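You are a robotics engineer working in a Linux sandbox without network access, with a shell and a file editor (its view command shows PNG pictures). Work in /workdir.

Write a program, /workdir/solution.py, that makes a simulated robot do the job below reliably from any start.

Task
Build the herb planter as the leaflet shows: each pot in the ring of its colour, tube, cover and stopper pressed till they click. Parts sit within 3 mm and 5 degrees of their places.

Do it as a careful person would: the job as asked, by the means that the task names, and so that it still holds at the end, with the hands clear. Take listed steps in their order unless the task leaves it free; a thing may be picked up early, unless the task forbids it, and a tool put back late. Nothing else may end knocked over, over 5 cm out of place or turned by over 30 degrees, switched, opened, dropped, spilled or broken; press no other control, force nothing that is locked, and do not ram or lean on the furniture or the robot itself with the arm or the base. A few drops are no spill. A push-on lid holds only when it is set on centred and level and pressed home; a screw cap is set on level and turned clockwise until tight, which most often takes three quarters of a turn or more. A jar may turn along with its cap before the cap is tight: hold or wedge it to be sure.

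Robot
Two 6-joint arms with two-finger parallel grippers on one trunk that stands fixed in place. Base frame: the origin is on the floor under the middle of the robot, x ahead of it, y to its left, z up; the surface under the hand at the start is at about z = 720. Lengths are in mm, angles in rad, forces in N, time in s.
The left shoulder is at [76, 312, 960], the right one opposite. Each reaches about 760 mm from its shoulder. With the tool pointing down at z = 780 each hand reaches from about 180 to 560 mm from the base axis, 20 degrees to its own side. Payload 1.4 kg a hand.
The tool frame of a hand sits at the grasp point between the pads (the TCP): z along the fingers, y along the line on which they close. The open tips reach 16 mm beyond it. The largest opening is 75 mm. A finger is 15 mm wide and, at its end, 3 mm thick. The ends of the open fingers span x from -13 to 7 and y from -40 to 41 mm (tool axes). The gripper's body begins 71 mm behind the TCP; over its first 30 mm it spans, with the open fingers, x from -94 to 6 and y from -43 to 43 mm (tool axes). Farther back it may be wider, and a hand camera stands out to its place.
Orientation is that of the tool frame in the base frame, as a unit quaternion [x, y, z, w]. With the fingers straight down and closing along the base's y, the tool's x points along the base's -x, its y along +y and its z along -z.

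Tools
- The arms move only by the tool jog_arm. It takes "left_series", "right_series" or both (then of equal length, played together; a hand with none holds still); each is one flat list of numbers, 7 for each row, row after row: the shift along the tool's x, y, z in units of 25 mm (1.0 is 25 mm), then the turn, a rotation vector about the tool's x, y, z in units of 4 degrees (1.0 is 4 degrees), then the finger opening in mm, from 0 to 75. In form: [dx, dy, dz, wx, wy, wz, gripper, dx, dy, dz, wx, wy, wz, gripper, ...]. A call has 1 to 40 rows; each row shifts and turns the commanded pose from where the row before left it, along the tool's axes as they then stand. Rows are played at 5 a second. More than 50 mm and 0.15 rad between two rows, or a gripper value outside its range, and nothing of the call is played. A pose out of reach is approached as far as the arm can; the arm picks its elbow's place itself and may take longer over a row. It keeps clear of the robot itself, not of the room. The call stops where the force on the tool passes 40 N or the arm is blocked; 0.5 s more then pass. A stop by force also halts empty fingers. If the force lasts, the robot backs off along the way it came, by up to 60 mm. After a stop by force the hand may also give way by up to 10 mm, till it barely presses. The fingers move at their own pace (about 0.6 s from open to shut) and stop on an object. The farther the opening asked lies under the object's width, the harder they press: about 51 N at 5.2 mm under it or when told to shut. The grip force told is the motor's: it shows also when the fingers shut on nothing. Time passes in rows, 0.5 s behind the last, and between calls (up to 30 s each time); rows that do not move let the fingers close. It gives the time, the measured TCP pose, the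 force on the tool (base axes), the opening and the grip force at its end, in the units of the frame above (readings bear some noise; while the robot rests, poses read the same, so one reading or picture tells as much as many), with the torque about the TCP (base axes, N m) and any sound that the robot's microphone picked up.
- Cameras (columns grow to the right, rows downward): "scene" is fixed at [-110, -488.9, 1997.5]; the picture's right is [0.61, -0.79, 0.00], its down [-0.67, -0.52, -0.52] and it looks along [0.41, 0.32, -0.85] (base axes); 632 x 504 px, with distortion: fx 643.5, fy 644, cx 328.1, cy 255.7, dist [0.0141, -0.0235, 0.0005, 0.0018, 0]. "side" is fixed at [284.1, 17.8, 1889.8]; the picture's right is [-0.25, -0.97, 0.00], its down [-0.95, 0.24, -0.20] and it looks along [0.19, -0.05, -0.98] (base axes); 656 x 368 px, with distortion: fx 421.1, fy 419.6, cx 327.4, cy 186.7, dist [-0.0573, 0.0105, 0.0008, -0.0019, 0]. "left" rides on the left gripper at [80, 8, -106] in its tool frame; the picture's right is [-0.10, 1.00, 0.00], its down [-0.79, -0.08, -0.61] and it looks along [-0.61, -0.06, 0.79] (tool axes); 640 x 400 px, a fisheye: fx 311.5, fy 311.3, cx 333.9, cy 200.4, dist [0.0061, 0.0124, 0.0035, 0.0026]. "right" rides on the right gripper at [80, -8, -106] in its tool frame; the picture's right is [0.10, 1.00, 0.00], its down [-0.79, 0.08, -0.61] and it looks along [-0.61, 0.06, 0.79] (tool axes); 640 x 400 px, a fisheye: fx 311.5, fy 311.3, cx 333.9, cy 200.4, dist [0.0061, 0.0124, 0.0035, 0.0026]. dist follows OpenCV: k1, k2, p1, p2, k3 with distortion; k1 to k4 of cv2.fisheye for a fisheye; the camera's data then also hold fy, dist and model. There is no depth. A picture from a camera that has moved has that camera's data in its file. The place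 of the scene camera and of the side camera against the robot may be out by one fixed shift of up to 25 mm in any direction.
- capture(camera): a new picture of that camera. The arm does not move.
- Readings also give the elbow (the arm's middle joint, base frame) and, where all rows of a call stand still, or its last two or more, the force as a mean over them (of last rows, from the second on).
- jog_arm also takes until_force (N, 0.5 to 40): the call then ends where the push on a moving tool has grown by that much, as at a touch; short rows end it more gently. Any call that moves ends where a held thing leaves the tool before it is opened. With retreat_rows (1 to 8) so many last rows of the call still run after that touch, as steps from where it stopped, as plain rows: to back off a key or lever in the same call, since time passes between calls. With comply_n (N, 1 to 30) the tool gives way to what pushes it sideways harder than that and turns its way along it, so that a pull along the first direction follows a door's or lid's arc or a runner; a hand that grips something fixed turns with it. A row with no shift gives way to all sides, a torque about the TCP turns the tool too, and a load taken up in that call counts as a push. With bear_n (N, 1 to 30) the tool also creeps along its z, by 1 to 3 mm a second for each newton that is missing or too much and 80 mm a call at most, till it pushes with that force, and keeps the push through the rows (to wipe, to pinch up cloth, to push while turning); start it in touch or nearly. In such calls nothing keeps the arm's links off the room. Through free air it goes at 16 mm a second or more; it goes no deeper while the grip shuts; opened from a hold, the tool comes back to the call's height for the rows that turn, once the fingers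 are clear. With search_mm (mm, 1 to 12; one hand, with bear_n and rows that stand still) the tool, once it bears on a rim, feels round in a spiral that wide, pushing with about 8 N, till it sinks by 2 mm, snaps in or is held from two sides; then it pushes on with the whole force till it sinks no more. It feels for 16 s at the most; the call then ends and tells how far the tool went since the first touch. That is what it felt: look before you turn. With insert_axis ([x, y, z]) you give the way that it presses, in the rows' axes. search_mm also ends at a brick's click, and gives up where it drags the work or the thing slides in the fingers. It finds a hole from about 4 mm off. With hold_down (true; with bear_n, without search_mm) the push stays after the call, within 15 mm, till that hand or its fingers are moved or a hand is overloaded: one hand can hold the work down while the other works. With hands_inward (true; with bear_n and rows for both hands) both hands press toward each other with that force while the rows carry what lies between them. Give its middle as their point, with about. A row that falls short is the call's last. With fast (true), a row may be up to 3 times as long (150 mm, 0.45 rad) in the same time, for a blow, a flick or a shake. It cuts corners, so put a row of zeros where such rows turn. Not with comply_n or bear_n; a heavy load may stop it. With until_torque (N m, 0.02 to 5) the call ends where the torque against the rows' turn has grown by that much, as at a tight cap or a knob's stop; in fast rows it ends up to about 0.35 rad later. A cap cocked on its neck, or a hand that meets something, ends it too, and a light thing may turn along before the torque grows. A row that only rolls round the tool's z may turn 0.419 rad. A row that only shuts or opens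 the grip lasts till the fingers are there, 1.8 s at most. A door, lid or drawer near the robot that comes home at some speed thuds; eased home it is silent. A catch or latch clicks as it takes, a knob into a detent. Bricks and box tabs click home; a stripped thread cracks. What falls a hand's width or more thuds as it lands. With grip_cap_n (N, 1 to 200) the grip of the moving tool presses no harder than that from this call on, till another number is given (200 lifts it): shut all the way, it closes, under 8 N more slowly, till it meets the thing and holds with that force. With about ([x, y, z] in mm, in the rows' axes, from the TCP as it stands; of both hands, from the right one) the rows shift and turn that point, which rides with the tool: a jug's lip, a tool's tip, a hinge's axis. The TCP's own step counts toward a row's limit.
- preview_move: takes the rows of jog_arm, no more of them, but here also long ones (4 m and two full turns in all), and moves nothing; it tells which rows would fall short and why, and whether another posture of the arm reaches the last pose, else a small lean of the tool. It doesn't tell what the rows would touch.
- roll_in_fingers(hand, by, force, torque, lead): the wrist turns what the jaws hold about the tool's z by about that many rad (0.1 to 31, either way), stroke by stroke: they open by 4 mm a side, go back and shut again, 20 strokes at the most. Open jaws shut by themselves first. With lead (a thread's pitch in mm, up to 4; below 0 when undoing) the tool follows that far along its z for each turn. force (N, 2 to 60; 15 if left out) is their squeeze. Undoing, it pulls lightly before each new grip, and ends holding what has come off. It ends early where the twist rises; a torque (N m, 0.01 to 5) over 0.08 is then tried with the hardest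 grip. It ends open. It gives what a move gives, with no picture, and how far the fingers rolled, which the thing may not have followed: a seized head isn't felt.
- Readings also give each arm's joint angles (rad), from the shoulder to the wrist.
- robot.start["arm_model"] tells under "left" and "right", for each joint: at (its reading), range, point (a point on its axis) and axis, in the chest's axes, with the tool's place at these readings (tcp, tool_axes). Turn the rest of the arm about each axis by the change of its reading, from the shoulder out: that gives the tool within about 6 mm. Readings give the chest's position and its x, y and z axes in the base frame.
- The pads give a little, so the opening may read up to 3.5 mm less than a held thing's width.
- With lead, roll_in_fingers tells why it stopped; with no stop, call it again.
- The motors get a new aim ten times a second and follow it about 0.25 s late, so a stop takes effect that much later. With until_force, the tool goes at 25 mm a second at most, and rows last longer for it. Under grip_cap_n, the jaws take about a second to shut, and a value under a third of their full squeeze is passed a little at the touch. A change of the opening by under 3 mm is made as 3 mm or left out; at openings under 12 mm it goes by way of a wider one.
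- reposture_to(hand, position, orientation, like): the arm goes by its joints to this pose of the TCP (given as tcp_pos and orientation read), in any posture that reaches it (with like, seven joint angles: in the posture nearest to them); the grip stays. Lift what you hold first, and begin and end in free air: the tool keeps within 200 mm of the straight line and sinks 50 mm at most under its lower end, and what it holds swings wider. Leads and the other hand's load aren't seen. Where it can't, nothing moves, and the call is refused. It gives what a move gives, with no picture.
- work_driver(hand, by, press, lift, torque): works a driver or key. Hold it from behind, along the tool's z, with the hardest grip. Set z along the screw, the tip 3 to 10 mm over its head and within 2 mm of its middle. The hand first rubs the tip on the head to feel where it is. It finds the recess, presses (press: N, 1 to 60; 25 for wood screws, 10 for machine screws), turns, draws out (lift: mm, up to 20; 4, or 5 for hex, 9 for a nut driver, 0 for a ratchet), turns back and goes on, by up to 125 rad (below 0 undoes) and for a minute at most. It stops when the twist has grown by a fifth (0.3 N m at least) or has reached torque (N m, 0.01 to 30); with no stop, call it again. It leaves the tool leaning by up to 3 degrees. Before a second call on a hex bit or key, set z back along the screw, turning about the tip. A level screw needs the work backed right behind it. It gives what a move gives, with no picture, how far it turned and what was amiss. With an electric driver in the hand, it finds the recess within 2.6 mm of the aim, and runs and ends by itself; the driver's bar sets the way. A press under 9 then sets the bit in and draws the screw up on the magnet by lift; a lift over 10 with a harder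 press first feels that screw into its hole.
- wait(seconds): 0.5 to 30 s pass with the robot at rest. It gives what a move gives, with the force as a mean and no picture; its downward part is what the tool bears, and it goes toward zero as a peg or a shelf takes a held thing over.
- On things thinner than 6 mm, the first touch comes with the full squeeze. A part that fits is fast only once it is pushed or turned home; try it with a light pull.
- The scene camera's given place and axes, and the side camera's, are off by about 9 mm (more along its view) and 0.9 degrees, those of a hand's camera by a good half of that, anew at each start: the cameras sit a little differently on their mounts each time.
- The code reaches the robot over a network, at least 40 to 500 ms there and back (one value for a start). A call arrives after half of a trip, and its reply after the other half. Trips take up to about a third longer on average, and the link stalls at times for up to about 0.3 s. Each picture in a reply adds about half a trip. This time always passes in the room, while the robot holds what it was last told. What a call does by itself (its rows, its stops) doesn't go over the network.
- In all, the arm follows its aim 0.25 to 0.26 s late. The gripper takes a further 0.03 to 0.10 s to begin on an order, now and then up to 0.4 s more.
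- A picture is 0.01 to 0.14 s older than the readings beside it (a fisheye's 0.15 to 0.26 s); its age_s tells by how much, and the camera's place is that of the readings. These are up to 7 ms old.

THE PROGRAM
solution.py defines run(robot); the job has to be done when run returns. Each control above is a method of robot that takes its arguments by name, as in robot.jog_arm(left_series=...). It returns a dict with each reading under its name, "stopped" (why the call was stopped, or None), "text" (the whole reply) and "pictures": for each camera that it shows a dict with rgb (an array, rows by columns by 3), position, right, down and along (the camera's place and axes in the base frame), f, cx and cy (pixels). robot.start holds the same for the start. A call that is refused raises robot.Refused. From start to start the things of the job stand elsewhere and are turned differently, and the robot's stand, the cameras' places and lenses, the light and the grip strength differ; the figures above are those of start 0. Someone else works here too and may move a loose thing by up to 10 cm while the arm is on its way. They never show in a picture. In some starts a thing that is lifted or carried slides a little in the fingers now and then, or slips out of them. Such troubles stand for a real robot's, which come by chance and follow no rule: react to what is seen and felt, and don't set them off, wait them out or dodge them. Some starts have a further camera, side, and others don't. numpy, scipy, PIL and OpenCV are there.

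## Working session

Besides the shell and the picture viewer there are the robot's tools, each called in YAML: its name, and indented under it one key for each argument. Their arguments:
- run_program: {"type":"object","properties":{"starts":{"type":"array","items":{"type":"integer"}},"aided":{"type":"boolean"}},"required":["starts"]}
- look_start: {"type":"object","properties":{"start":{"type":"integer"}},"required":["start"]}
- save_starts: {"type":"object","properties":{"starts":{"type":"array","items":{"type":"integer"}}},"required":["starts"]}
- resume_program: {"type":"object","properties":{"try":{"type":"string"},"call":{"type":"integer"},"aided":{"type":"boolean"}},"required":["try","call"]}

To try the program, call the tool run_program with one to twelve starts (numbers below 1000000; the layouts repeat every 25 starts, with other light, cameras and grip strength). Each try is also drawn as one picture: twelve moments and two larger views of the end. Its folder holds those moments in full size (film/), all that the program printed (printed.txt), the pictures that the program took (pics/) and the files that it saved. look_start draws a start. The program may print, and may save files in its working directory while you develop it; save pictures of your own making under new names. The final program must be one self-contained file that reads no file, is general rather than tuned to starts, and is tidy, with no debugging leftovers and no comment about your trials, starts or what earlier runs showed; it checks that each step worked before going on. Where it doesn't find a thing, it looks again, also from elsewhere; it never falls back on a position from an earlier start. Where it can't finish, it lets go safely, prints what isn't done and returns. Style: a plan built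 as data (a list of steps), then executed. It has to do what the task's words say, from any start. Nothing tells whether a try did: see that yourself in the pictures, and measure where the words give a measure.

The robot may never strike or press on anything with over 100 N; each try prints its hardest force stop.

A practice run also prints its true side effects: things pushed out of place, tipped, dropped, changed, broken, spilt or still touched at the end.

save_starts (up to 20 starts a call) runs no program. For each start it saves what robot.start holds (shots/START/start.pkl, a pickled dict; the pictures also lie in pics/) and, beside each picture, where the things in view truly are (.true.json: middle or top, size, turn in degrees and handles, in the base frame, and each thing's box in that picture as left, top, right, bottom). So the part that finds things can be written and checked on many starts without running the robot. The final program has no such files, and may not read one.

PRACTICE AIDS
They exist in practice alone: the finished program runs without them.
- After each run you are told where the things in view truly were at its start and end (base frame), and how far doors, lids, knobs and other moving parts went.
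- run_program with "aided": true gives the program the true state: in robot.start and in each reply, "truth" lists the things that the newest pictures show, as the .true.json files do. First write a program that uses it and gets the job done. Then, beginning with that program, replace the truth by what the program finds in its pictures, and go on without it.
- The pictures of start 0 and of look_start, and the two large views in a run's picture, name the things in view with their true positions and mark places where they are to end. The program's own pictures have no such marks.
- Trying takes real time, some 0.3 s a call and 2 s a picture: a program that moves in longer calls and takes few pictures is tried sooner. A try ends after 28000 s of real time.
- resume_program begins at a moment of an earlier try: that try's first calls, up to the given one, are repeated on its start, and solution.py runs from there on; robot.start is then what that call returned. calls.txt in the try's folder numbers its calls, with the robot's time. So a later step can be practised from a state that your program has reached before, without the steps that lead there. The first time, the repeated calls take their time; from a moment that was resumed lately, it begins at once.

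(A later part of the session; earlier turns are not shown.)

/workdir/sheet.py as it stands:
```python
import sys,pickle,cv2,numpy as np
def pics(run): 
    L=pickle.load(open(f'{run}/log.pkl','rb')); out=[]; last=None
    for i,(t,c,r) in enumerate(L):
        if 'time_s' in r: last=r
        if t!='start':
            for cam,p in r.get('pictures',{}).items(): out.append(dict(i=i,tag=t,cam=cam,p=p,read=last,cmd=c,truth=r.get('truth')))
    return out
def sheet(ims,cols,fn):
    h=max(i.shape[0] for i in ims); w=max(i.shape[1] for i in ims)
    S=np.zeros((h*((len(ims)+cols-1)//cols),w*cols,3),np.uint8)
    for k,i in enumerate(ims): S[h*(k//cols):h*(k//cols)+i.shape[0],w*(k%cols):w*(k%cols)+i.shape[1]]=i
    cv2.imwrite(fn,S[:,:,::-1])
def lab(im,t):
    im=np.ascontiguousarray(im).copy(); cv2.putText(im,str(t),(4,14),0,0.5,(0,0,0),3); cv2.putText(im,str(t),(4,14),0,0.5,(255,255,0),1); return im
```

View /workdir/v/a.jpg

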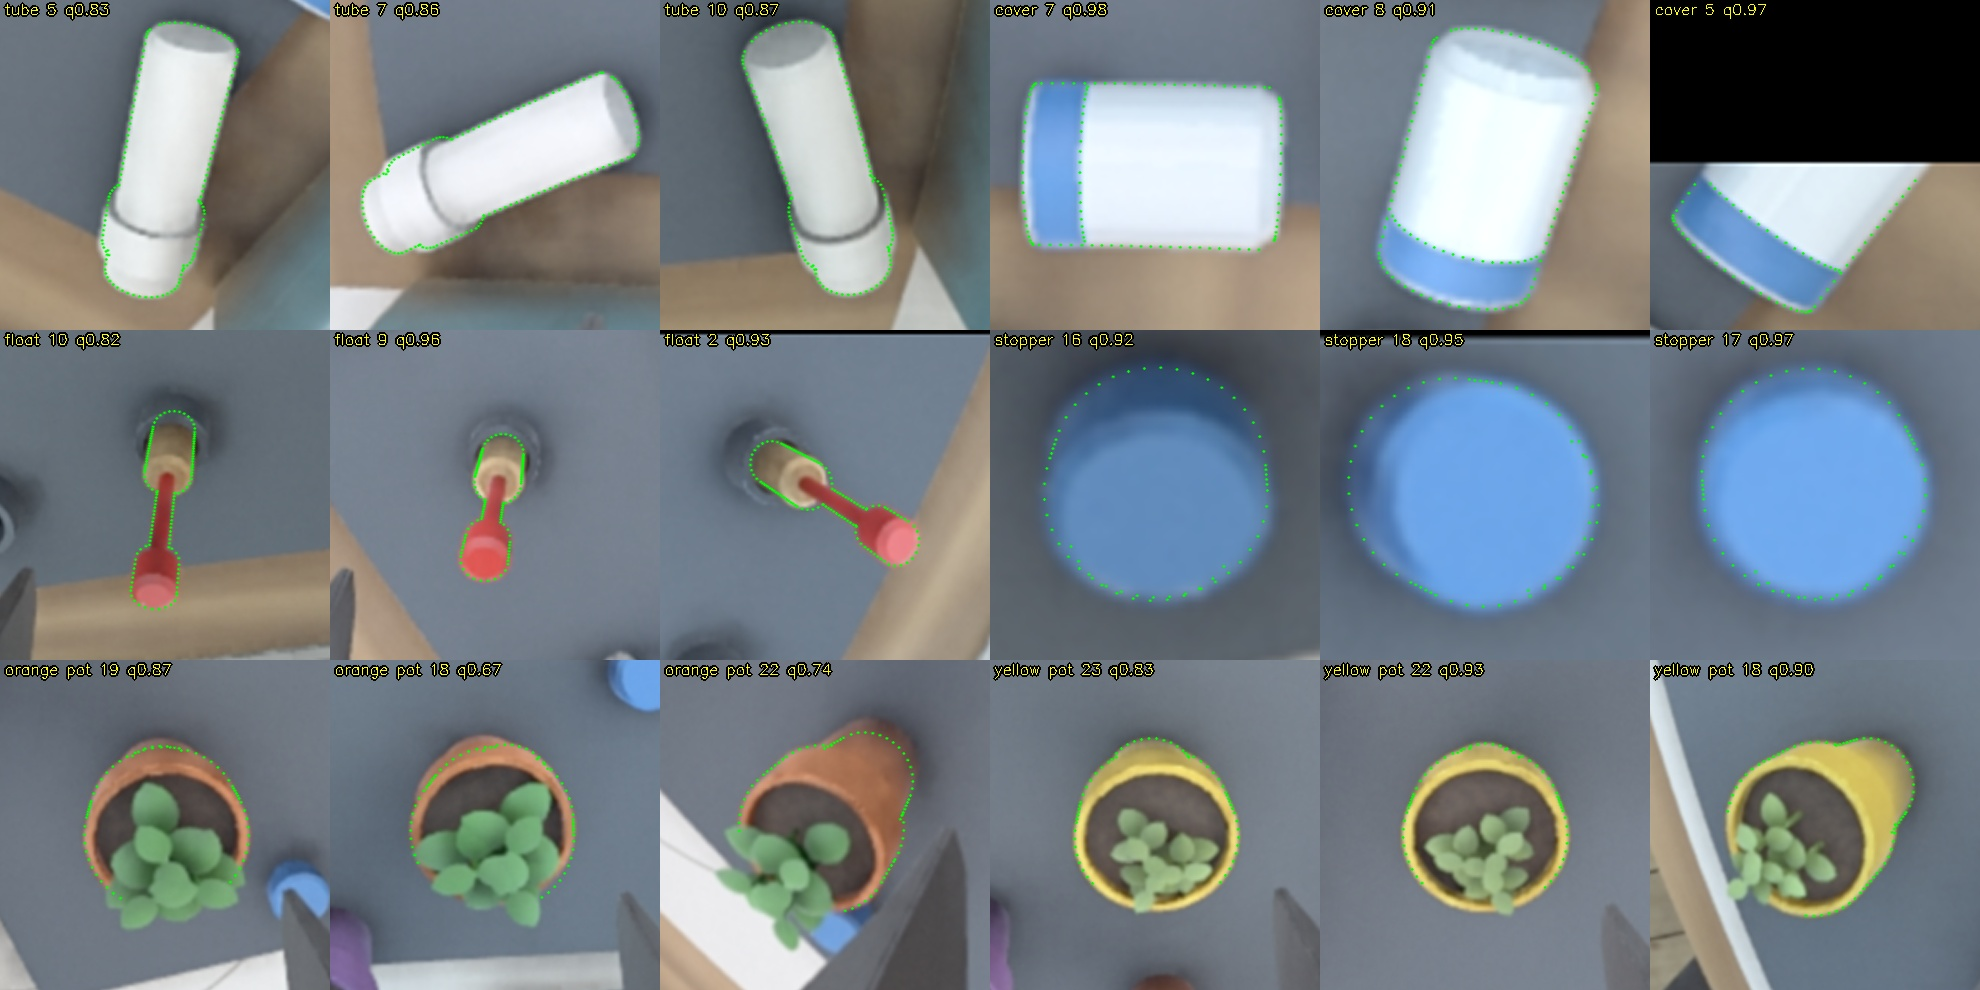

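```bash
cd /workdir && ls && wc -l src/*.py && cat build.py rec.py t_survey.py lib.py && cat src/p1_geom.py
```

```text
__pycache__
ba1.py
ba2.py
ba3.py
ba4.py
ba5.py
build.py
cal.pkl
col.py
d1.py
d2.py
det.py
dev.py
fing.pkl
fing.py
gv.py
k0.py
k1.py
kin.py
lib.py
pics
prof.py
rec.py
runs
sheet.py
shots
solution.py
src
start0
t_survey.py
tab.py
v
vis.py
  163 src/p1_geom.py
  243 src/p2_shapes.py
  161 src/p3_vision.py
  282 src/p4_scene.py
  130 src/p5_arm.py
  143 src/p6_plan.py
 1122 total
import sys,glob
s=''.join(open(f).read() for f in sorted(glob.glob('/workdir/src/p*.py')))
for extra in sys.argv[1:]: s+='\n'+open('/workdir/'+extra).read()
open('/workdir/solution.py','w').write(s.rstrip('\n')+'\n')
import pickle as _pk, traceback as _tb
np.set_printoptions(precision=2,suppress=True,linewidth=200)
class Rec:
    def __init__(s,r):
        s._r=r; s.start=r.start; s.Refused=r.Refused; s._f=open('calls.pkl','wb'); _pk.dump(('start',{},r.start),s._f); s._f.flush(); s.n=0; s.truth={t['name']:t for t in r.start.get('truth',[])}
    def __getattr__(s,k):
        def f(**a):
            s.n+=1
            r=getattr(s._r,k)(**a); _pk.dump((k,a,r),s._f); s._f.flush()
            s.truth.update({t['name']:t for t in r.get('truth') or []})
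            return r
        return f
_tf=None
def trace(*w):
    global _tf
    if _tf is None: _tf=open('trace.txt','w',buffering=1)
    print('[%d]'%(Rec.me.n if hasattr(Rec,'me') else 0),*w,file=_tf)
_i=Rec.__init__
def _init(s,r): _i(s,r); Rec.me=s
Rec.__init__=_init
def run(robot):
    robot=Rec(robot); arms=[Arm('left'),Arm('right')]; scene=Scene(arms,[]); d=Driver(robot,scene); pl=Planner(scene)
    tr=robot.truth
    for arm in arms[::-1]:
        d.travel(arm,[arm.reading_for(tool_pose((270,330*arm.side,960),0,0))])
    for arm in arms[::-1]:
        s=arm.side
        for p,hd,ln in (((300,300*s,930),0,-10),((420,220*s,900),-80*s,0),((420,380*s,900),80*s,0),((450,300*s,890),0,10),((330,130*s,920),-35*s,0)):
            d.travel(arm,[arm.reading_for(tool_pose(p,hd*DEG,ln*DEG))]); d.look(arm)
        for n in (('gauge tube','gauge cover','level float') if s<0 else ('filler stopper','basil pot','purple basil pot','oregano pot')):
            used=[]
            for k in range(2):
                q=pl.viewpoint(arm,np.array(tr[n]['centre'])*[1,1,0]+[0,0,770],215,used)
                if q is not None: d.travel(arm,[q]); d.look(arm); used.append(arm.tool)
        d.travel(arm,[arm.reading_for(tool_pose((270,330*arm.side,960),0,0))])
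import glob,pickle,json
for f in sorted(glob.glob('/workdir/src/p*.py')): exec(compile(open(f).read(),f,'exec'))
np.set_printoptions(precision=2,suppress=True,linewidth=200)
from sheet import sheet,lab,pics
def draw(pic,shape,T,screens=(),k=1,im=None,col=(0,255,0)):
    if im is None: im=cv2.resize(np.clip(255*(pic.rgb/255)**.7,0,255).astype(np.uint8),None,fx=k,fy=k,interpolation=cv2.INTER_CUBIC)
    e,_=pic.visible_edges(shape,T,screens)
    if len(e):
        for u,v in pic.trace(T,e)[0]: cv2.circle(im,(int(round((u+.5)*k*8-4)),int(round((v+.5)*k*8-4))),6,col,-1,cv2.LINE_AA,3)
    return im
def crop(pic,shape,T,screens=(),size=300,t=''):
    c=apply(T,shape.centre); uv=pic.project(c); r=max(20,1.15*shape.radius*311/norm(c)); k=size/2/r
    M=np.array([[k,0,size/2-k*uv[0]],[0,k,size/2-k*uv[1]]])
    im=cv2.warpAffine(np.clip(255*(pic.rgb/255)**.7,0,255).astype(np.uint8),M,(size,size),flags=cv2.INTER_CUBIC)
    e,_=pic.visible_edges(shape,T,screens)
    if len(e):
        for u,v in pic.trace(T,e)[0]@M[:,:2].T+M[:,2]: cv2.circle(im,(int(u*8),int(v*8)),6,(0,255,0),-1,cv2.LINE_AA,3)
    return lab(im,t)
def mount0(h):
    s=SIDE[h]; U,_,V=np.linalg.svd(np.array([[-.098*s,-.7866,-.610],[.9951,-.0785*s,-.059*s],[0,-.613,.790]])); return pose((79.5,7.65*s,-106.3),U@V)
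def calls(run):
    out=[]
    with open(f'/workdir/runs/{run}/calls.pkl','rb') as f:
        while True:
            try: out.append(pickle.load(f))
            except Exception: return out
TRUE={'planter':'teal planter','deck':'planter deck','orange pot':'basil pot','purple pot':'purple basil pot','yellow pot':'oregano pot','float':'level float','tube':'gauge tube','cover':'gauge cover','stopper':'filler stopper','pot board':'herb pot board','parts board':'planter parts board'}
def truth0(s):
    T={}
    for f in glob.glob(f'/workdir/shots/{s%25}/pics/*.true.json'):
        for t in json.load(open(f))['things']: T[t['name']]=t
    return T
def bodies0():
    return [Body('pot board',board_shape(),((330,640),(50,450))),Body('parts board',board_shape(),((330,640),(-600,-150))),Body('planter',planter_shape()),Body('deck',deck_shape()),*[Body(c+' pot',pot_shape(c)) for c in RINGS],Body('float',float_shape()),Body('cover',cover_shape()),Body('tube',tube_shape()),Body('stopper',stopper_shape())]
def replay(run):
    arms=[Arm('left'),Arm('right')]; sc=Scene(arms,bodies0()); P=[]
    for k,a,r in calls(run):
        if 'time_s' in r:
            for arm in arms: sc.follow(arm,joints_from_reading(arm.side,r[arm.name+'_joint angles'])); arm.opening=r[arm.name+'_gripper_width']
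        if k=='capture': P.append(Picture(r['pictures'][a['camera']],arms[a['camera']=='right']))
    return sc,P
"""Build the herb planter of the leaflet with two soft arms and their hand cameras.

Lengths are in mm and angles in rad, unless a name says degrees.  A pose is a 4x4 matrix, a twist is
(shift, rotation vector).  PLAN at the end of the file lists the steps; run() executes them.
"""
import itertools
from collections import namedtuple

import cv2
import numpy as np
from scipy.spatial import ConvexHull
from scipy.spatial.transform import Rotation

# ----------------------------------------------------------------------------------------------- geometry

DEG = np.pi / 180
X, Y, Z = np.eye(3)
DOWN = np.diag([-1.0, 1.0, -1.0, 1.0])
TABLE = 720.0


def trace(*words):
    pass


def rot(v):
    return cv2.Rodrigues(np.asarray(v, float).reshape(3))[0]


def pose(p=(0, 0, 0), R=None):
    T = np.eye(4)
    T[:3, 3] = p
    if R is not None:
        T[:3, :3] = R
    return T


def shift(x=0.0, y=0.0, z=0.0):
    return pose((x, y, z))


def turn(axis, angle):
    return pose(R=rot(axis * angle))


def inv(T):
    return pose(-T[:3, :3].T @ T[:3, 3], T[:3, :3].T)


def apply(T, points):
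    return np.asarray(points) @ T[:3, :3].T + T[:3, 3]


def norm(v):
    return np.sqrt(np.sum(np.square(v), axis=-1))


def unit(v):
    return np.asarray(v) / (norm(v)[..., None] + 1e-12)


def twist(x):
    return pose(x[:3], rot(x[3:]))


def untwist(T):
    return np.r_[T[:3, 3], Rotation.from_matrix(T[:3, :3]).as_rotvec()]


def adjoint(T):
    """Matrix that takes a twist given in the frame T into the frame that T is given in."""
    A = np.zeros((6, 6))
    A[:3, :3] = A[3:, 3:] = T[:3, :3]
    A[:3, 3:] = np.cross(T[:3, 3], T[:3, :3].T).T
    return A


def spread(mm, degrees, frame=None):
    """Covariance of a twist, from standard deviations along and about the axes of a frame."""
    C = np.diag(np.r_[np.ones(3) * mm, np.ones(3) * degrees * DEG] ** 2)
    return C if frame is None else adjoint(frame) @ C @ adjoint(frame).T


def angle_between(a, b):
    return float(np.arccos(np.clip(unit(a) @ unit(b), -1, 1)))


def wrap(angle):
    return (angle + np.pi) % (2 * np.pi) - np.pi


def yaw_of(T):
    return float(np.arctan2(T[1, 0], T[0, 0]))


def ramp(x, low, high):
    return np.clip((x - low) / (high - low), 0, 1)


def tool_pose(point, heading, lean):
    """Tool at a point, its fingers leaning from straight down toward a heading."""
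    return pose(point) @ turn(Z, heading) @ turn(Y, -lean) @ DOWN


# --------------------------------------------------------------------------------------------- kinematics

SIDE = {"left": 1, "right": -1}
LINKS = (((60, 300, 960), Z), ((20, 0, 0), Y), ((0, 0, 264), Y), ((245, 0, 60), Y), ((0, 0, -74), X), ((0, 0, 0), Z))
FLANGE = shift(-44, 0, -166.3) @ DOWN
JOINT_LOW = np.array([-2.0, -1.535, 0.035 - np.pi / 2, -1.535 - np.pi / 2, -1.535, -2.059])
JOINT_HIGH = np.array([2.0, 2.059, 3.054 - np.pi / 2, 1.535 - np.pi / 2, 1.535, 2.059])


def joints_from_reading(side, q):
    return np.array([-side * q[0], q[1], q[3] - np.pi / 2, q[4] - np.pi / 2, side * (q[5] - np.pi / 2), side * q[6]])


def reading_from_joints(side, q):
    return [-side * q[0], q[1], 0.0, q[2] + np.pi / 2, q[3] + np.pi / 2, side * q[4] + np.pi / 2, side * q[5]]


def link_frames(side, q):
    T, frames = np.eye(4), []
    for ((x, y, z), axis), angle in zip(LINKS, q):
        T = T @ pose((x, y * side, z), rot(axis * angle))
        frames.append(T)
    return frames


def forward(side, q):
    return link_frames(side, q)[-1] @ FLANGE


def joint_twists(side, q):
    """Base-frame twist of each joint, one to a column."""
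    frames = link_frames(side, q)
    axes = np.array([T[:3, :3] @ axis for T, (_, axis) in zip(frames, LINKS)])
    return np.vstack([np.cross([T[:3, 3] for T in frames], axes).T, axes.T])


def inverse(side, T):
    """Joint angles for a tool pose or a stack of them; NaN where the arm is too short."""
    R = T[..., :3, :3]
    wrist = T[..., :3, 3] - 166.3 * R[..., 2] - 44 * R[..., 0] - [60, 300 * side, 960]
    base = np.arctan2(wrist[..., 1], wrist[..., 0])
    c, s = np.cos(base)[..., None], np.sin(base)[..., None]
    radial, across = c * R[..., 0, :] + s * R[..., 1, :], c * R[..., 1, :] - s * R[..., 0, :]
    pitch = np.arctan2(-radial[..., 2], -R[..., 2, 2])
    r = norm(wrist[..., :2]) - 20 + 74 * np.sin(pitch)
    z = wrist[..., 2] + 74 * np.cos(pitch)
    upper, lower, span = 264, np.hypot(245, 60), np.hypot(r, z)
    span = np.where((span > 120) & (span < upper + lower - 1), span, np.nan)
    shoulder = np.arctan2(r, z) - np.arccos((upper**2 + span**2 - lower**2) / (2 * upper * span))
    elbow = np.pi - np.arccos((upper**2 + lower**2 - span**2) / (2 * upper * lower)) - np.arctan2(245, 60)
    return np.stack([base, shoulder, elbow, pitch - shoulder - elbow, np.arcsin(np.clip(across[..., 2], -1, 1)),
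                     np.arctan2(-across[..., 0], across[..., 1])], -1)


def joint_margin(q):
    """Angle left to the nearest joint limit; negative for a pose out of reach."""
    return np.nan_to_num(np.minimum(q - JOINT_LOW, JOINT_HIGH - q).min(-1), nan=-1.0)
```

```bash
cd /workdir && cat src/p2_shapes.py
```

```text
# ------------------------------------------------------------------------------------------------- shapes

# Hue, its half width (degrees), saturation range and brightness range (relative to the gripper's grey).
COLOURS = {
    "teal": (164, 24, 0.07, 9, 0.1, 99), "blue": (137, 16, 0.33, 9, 0.3, 99), "purple": (70, 34, 0.18, 9, 0.2, 99),
    "orange": (-32, 18, 0.42, 9, 0.2, 99), "yellow": (-80, 18, 0.45, 9, 0.2, 99), "wood": (-53, 28, 0.12, 1.1, 0.3, 99),
    "red": (3, 20, 0.40, 9, 0.2, 99), "slate": (125, 80, 0.04, 0.42, 0.2, 2.2), "white": (0, 360, -1, 0.26, 1.7, 99),
    "grey": (0, 360, -1, 0.40, 0.1, 1.9),
}
COLOUR_INDEX = {name: i for i, name in enumerate(COLOURS)}
COLOUR_TABLE = np.array(list(COLOURS.values()), np.float32)

# Columns of an edge table: point, tangent, direction away from the coloured side, normals of the two faces
# that meet there (the same one twice for a mark on a face), colour index.
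POINT, TANGENT, OUT, FACE, OTHER, COLOUR = (*(slice(i, i + 3) for i in range(0, 15, 3)), 15)


def edge_table(points, tangent, out, face, other, colour):
    table = np.empty((len(points), 16))
    for column, value in zip((POINT, TANGENT, OUT, FACE, OTHER), (points, tangent, out, face, other)):
        table[:, column] = value
    table[:, COLOUR] = COLOUR_INDEX[colour]
    return table


def along(a, b, step):
    a, b = np.asarray(a, float), np.asarray(b, float)
    n = max(1, int(norm(b - a) / step))
    return a + (np.arange(n)[:, None] + 0.5) / n * (b - a)


def straight_edge(a, b, face, other, colour, step, out=None):
    out = unit(np.add(face, other)) if out is None else out
    return edge_table(along(a, b, step), unit(np.subtract(b, a)), out, face, other, colour)


def round_edge(centre, radius, out, face, other, colour, step):
    """Circle about z; the three directions are given as (radial, axial)."""
    a = np.linspace(0, 2 * np.pi, max(12, int(2 * np.pi * radius / step)), endpoint=False)
    radial = np.stack([np.cos(a), np.sin(a), 0 * a], 1)
    directions = [radial * r + Z * z for r, z in (out, face, other)]
    return edge_table(centre + radius * radial, np.cross(Z, radial), *directions, colour)


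def box(xs, ys, zs):
    return np.array(list(itertools.product(xs, ys, zs)), float)


def box_edges(xs, ys, zs, colour, step):
    corners = box(xs, ys, zs)
    edges = []
    for a, b in itertools.combinations(corners, 2):
        if np.count_nonzero(a != b) == 1:
            faces = np.diag(np.sign(a - corners.mean(0)))[a == b]
            edges.append(straight_edge(a, b, *faces, colour, step))
    return edges


def frustum(z0, r0, z1, r1, sides=16):
    a = np.linspace(0, 2 * np.pi, sides, endpoint=False)
    return np.vstack([np.stack([r * np.cos(a), r * np.sin(a), z + 0 * a], 1) for z, r in ((z0, r0), (z1, r1))])


class Shape:
    """A union of convex pieces, with the edges that a camera can see on it.

    The key (colour, point, radius) is a patch by which to spot it.  Each rest (pose, yaws) is a way in which it
    can stand or lie on the plane z = 0, with the turns about the vertical that look different.
    """

    def __init__(self, pieces, edges=(), key=None, rests=()):
        self.key, self.rests = key, rests
        self.edges = np.vstack(edges) if len(edges) else np.empty((0, 16))
        self.pieces = pieces
        self.corners = np.vstack(pieces)
        self.centre = (self.corners.min(0) + self.corners.max(0)) / 2
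        self.radius = norm(self.corners - self.centre).max()
        planes = [np.unique(ConvexHull(piece).equations.round(5), axis=0) for piece in pieces]
        self.planes = np.array([np.resize(p, (max(map(len, planes)), 4)) for p in planes])

    def surface(self, step):
        """Points on the surface, about a step apart."""
        points = [self.corners]
        for piece in self.pieces:
            for a, b, c in piece[ConvexHull(piece).simplices]:
                n = int(max(norm(b - a), norm(c - a), norm(c - b)) / step * 1.5) + 1
                points.append([a + (b - a) * i / n + (c - a) * j / n for i in range(n + 1) for j in range(n + 1 - i)])
        points = np.vstack(points)
        return points[np.unique(np.round(points / step), axis=0, return_index=True)[1]]

    def distance(self, points):
        heights = points @ self.planes[..., :3].reshape(-1, 3).T + self.planes[..., 3].ravel()
        return heights.reshape(*points.shape[:-1], *self.planes.shape[:2]).max(-1).min(-1)

    def first_hit(self, eye, points, grow=0.0):
        """Fraction of the way from the eye to each point at which the ray enters the shape."""
        normals = self.planes[..., :3]
        rate = ((points - eye) @ normals.reshape(-1, 3).T).reshape(len(points), *normals.shape[:2]) + 1e-9
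        t = (grow - normals @ eye - self.planes[..., 3]) / rate
        enter, leave = np.where(rate < 0, t, 0).max(-1), np.where(rate > 0, t, np.inf).min(-1)
        return np.where(enter < leave, enter, np.inf).min(-1)

    def outline(self, eye):
        view = unit(eye - self.edges[:, POINT])
        a, b = (np.sum(view * self.edges[:, column], 1) for column in (FACE, OTHER))
        return self.edges[np.where(a == b, a > 0.25, a * b < 0)]

    def unhidden_outline(self, eye):
        edges = self.outline(eye)
        hit = self.first_hit(eye, edges[:, POINT] + edges[:, OUT])
        mark = np.all(edges[:, FACE] == edges[:, OTHER], 1)
        return edges[np.where(mark, hit > 0.97, np.isinf(hit))]


class Lathe(Shape):
    """A round part: a profile of (height, radius, colour of the stretch above) about z."""

    def __init__(self, profile, key, extra_pieces=(), extra_edges=(), step=2.0, stands_on_top=False):
        self.height = profile[-1][0]
        ring = np.array([(0, 0)] + [(r, z) for z, r, _ in profile] + [(0, self.height)], float)
        normals = unit(np.diff(ring, axis=0)[:, ::-1] * [1, -1])
        pieces, edges, walls = list(extra_pieces), list(extra_edges), []
        for i, (z, r, tint) in enumerate(profile):
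            below, above = normals[i], normals[i + 1]
            bend = below[0] * above[1] - below[1] * above[0]
            if bend > 0.1:
                edges.append(round_edge(Z * z, r, unit(below + above), below, above, tint, step))
            if i + 1 < len(profile) and profile[i + 1][0] > z:
                z1, r1, _ = profile[i + 1]
                pieces.append(frustum(z, r, z1, r1))
                if z1 - z > 2.5:
                    walls += [(*p, *above, COLOUR_INDEX[tint]) for p in along((r, z), (r1, z1), step)]
        self.walls = np.array(walls * 2)
        self.sides = np.repeat([1, -1], len(walls))
        rests = [(np.eye(4), [0.0])] + [(shift(z=self.height) @ turn(Y, np.pi), [0.0])] * stands_on_top
        hull = ConvexHull(ring)
        for ends, (nr, nz, offset) in zip(hull.simplices, hull.equations):
            if nr > 0.5 and np.ptp(ring[ends, 1]) > 0.4 * self.height:
                rests.append((shift(z=-offset) @ turn(Y, np.arctan2(nr, -nz)), np.arange(0, 360, 10) * DEG))
        super().__init__(pieces, edges, key, rests)

    def outline(self, eye):
        r, z, nr, nz, colour = self.walls.T
        cosine = (r - nz * (eye[2] - z) / nr) / (norm(eye[:2]) + 1e-6)
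        a = np.arctan2(eye[1], eye[0]) + self.sides * np.arccos(np.clip(cosine, -1, 1))
        c, s = np.cos(a), np.sin(a)
        n = np.stack([nr * c, nr * s, nz], 1)
        walls = np.column_stack([r * c, r * s, z, -nz * c, -nz * s, nr, n, n, -n, colour])
        return np.vstack([super().outline(eye), walls[np.abs(cosine) < 0.98]])


DECK_THICKNESS = 12.0
PLANTER_HEIGHT = 70.0
RINGS = {"orange": (-48, -16), "purple": (19, -16), "yellow": (86, -16)}
TUBE_HOLE, STOPPER_HOLE = (-100, 22), (-100, -28)


def deck_shape():
    edges = []
    for colour, (x, y) in RINGS.items():
        edges.append(round_edge((x, y, 0), 31, (1, 0), (0, 1), (0, 1), colour, 5))
        edges.append(round_edge((x, y, 0), 23.5, (-1, 0), (0, 1), (0, 1), colour, 5))
    for (x, y), radius in ((TUBE_HOLE, 13.3), (STOPPER_HOLE, 10.3)):
        edges.append(round_edge((x, y, 0), radius, (-1, 0), (0, 1), (0, 1), "wood", 3))
    corners = np.array([(-125, -58, 0), (125, -58, 0), (125, 58, 0), (-125, 58, 0)], float)
    for a, b in zip(corners, np.roll(corners, -1, 0)):
        out = np.cross(unit(b - a), Z)
        edges.append(straight_edge(a, b, Z, out, "wood", 7))
    plate, rail = box((-125, 125), (-58, 58), (-DECK_THICKNESS, 0)), box((-78, 120), (44, 54), (0, 30))
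    return Shape([plate, rail], edges, ("purple", (*RINGS["purple"], 0), 31),
                 [(shift(z=DECK_THICKNESS), np.arange(0, 360, 4) * DEG)])


def planter_shape():
    xs, ys, zs = (-125, 125), (-58, 58), (0, PLANTER_HEIGHT)
    walls = [box(xs, (s * 55, s * 58), zs) for s in (1, -1)] + [box((s * 122, s * 125), ys, zs) for s in (1, -1)]
    return Shape(walls + [box(xs, ys, (0, 3))], box_edges(xs, ys, zs, "teal", 6), ("teal", (0, 0, 50), 50),
                 [(np.eye(4), np.arange(-178, 2, 4) * DEG)])


def board_shape():
    size = (-135, 135), (-160, 160), (0, 10)
    return Shape([box(*size)], box_edges(*size, "slate", 10), ("slate", (0, 0, 10), 130),
                 [(np.eye(4), np.arange(-132, -45, 3) * DEG)])


def pot_shape(colour):
    profile = [(0, 19, colour), (42, 23, colour), (42, 27, colour), (60, 27, colour)]
    return Lathe(profile, (colour, (0, 0, 30), 22), [frustum(60, 12, 76, 22, 8), frustum(76, 22, 94, 16, 8)], step=3)


def tube_shape():
    profile = [(0, 11.5), (1.5, 13), (58, 13), (58, 15.5), (74, 15.5), (74, 13), (86, 13)]
    return Lathe([(z, r, "white") for z, r in profile], ("white", (0, 0, 43), 13))


def cover_shape():
    profile = [(0, 16.7, "blue"), (11, 16.7, "white"), (47, 16.7, "white"), (49, 14.7, "white")]
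    band = round_edge(Z * 11, 16.7, (0, 1), (1, 0), (1, 0), "blue", 2)
    return Lathe(profile, ("blue", (0, 0, 6), 16), extra_edges=[band], stands_on_top=True)


def stopper_shape():
    profile = [(0, 9), (1, 10), (12, 10), (12, 13.5), (23, 13.5)]
    return Lathe([(z, r, "blue") for z, r in profile], ("blue", (0, 0, 14), 11), stands_on_top=True)


def float_shape():
    profile = [(0, 8.5, "wood"), (36, 8.5, "wood"), (36, 3, "red"), (84, 3, "red"), (84, 6.5, "red"), (98, 6.5, "red")]
    return Lathe(profile, ("red", (0, 0, 91), 7))


def cup_shape(radius):
    return Lathe([(0, radius, "slate"), (18, radius, "slate")], ("slate", (0, 0, 9), radius))


def finger_pieces(side):
    """One finger, with the middle of its pad at the origin and its back toward side * y."""
    levels = [(16, -6, 5.2, 0, 2.7), (-13.5, -31, 7.3, 0.7, 6.4), (-43, -56, 8, 2.3, 18), (-57, -68, 8, 3, 18)]
    slabs = [box((x0, x1), (side * y0, side * y1), (z,)) for z, x0, x1, y0, y1 in levels]
    return [np.vstack(pair) for pair in zip(slabs, slabs[1:])]


def open_fingers_shape(opening):
    """The edges that a hand camera sees of its own open fingers."""
    outer = [(5.24, 2.74, 16.13), (7.24, 6.33, -13.49), (8.13, 17.83, -43.2)]
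    inner = [(4.77, 0.11, 15.96), (-5.75, 0.07, 15.96), (-18.34, 0.0, 1.28), (-42.29, 1.39, -27.0)]
    edges = []
    for side in (1, -1):
        for line, out, step in ((outer, Y * side, 2.5), (inner, -Y * side, 2.5), ([inner[0], outer[0]], Z, 0.7)):
            line = (np.array(line) + Y * opening / 2) * [1, side, 1]
            edges += [straight_edge(a, b, X, -X, "grey", step, out)[1:-1] for a, b in zip(line, line[1:])]
    shape = Shape([box((-1, 1), (-1, 1), (-1, 1))], edges)
    shape.unhidden_outline = lambda eye: shape.edges
    return shape


FINGERS = {side: Shape(finger_pieces(side)) for side in (1, -1)}
PALM = Shape([box((-10, 9), (-43, 43), (-72, -50)), box((-94, -60), (-43, 43), (-72, -45)),
              box((-94, 8), (-43, 43), (-82, -60)), apply(shift(-44), frustum(-200, 33, -80, 33, 8))])
CAMERA_MOUNT = Shape([box((64, 104), (-24, 24), (-136, -92)), box((-20, 80), (-20, 20), (-140, -112))])
```

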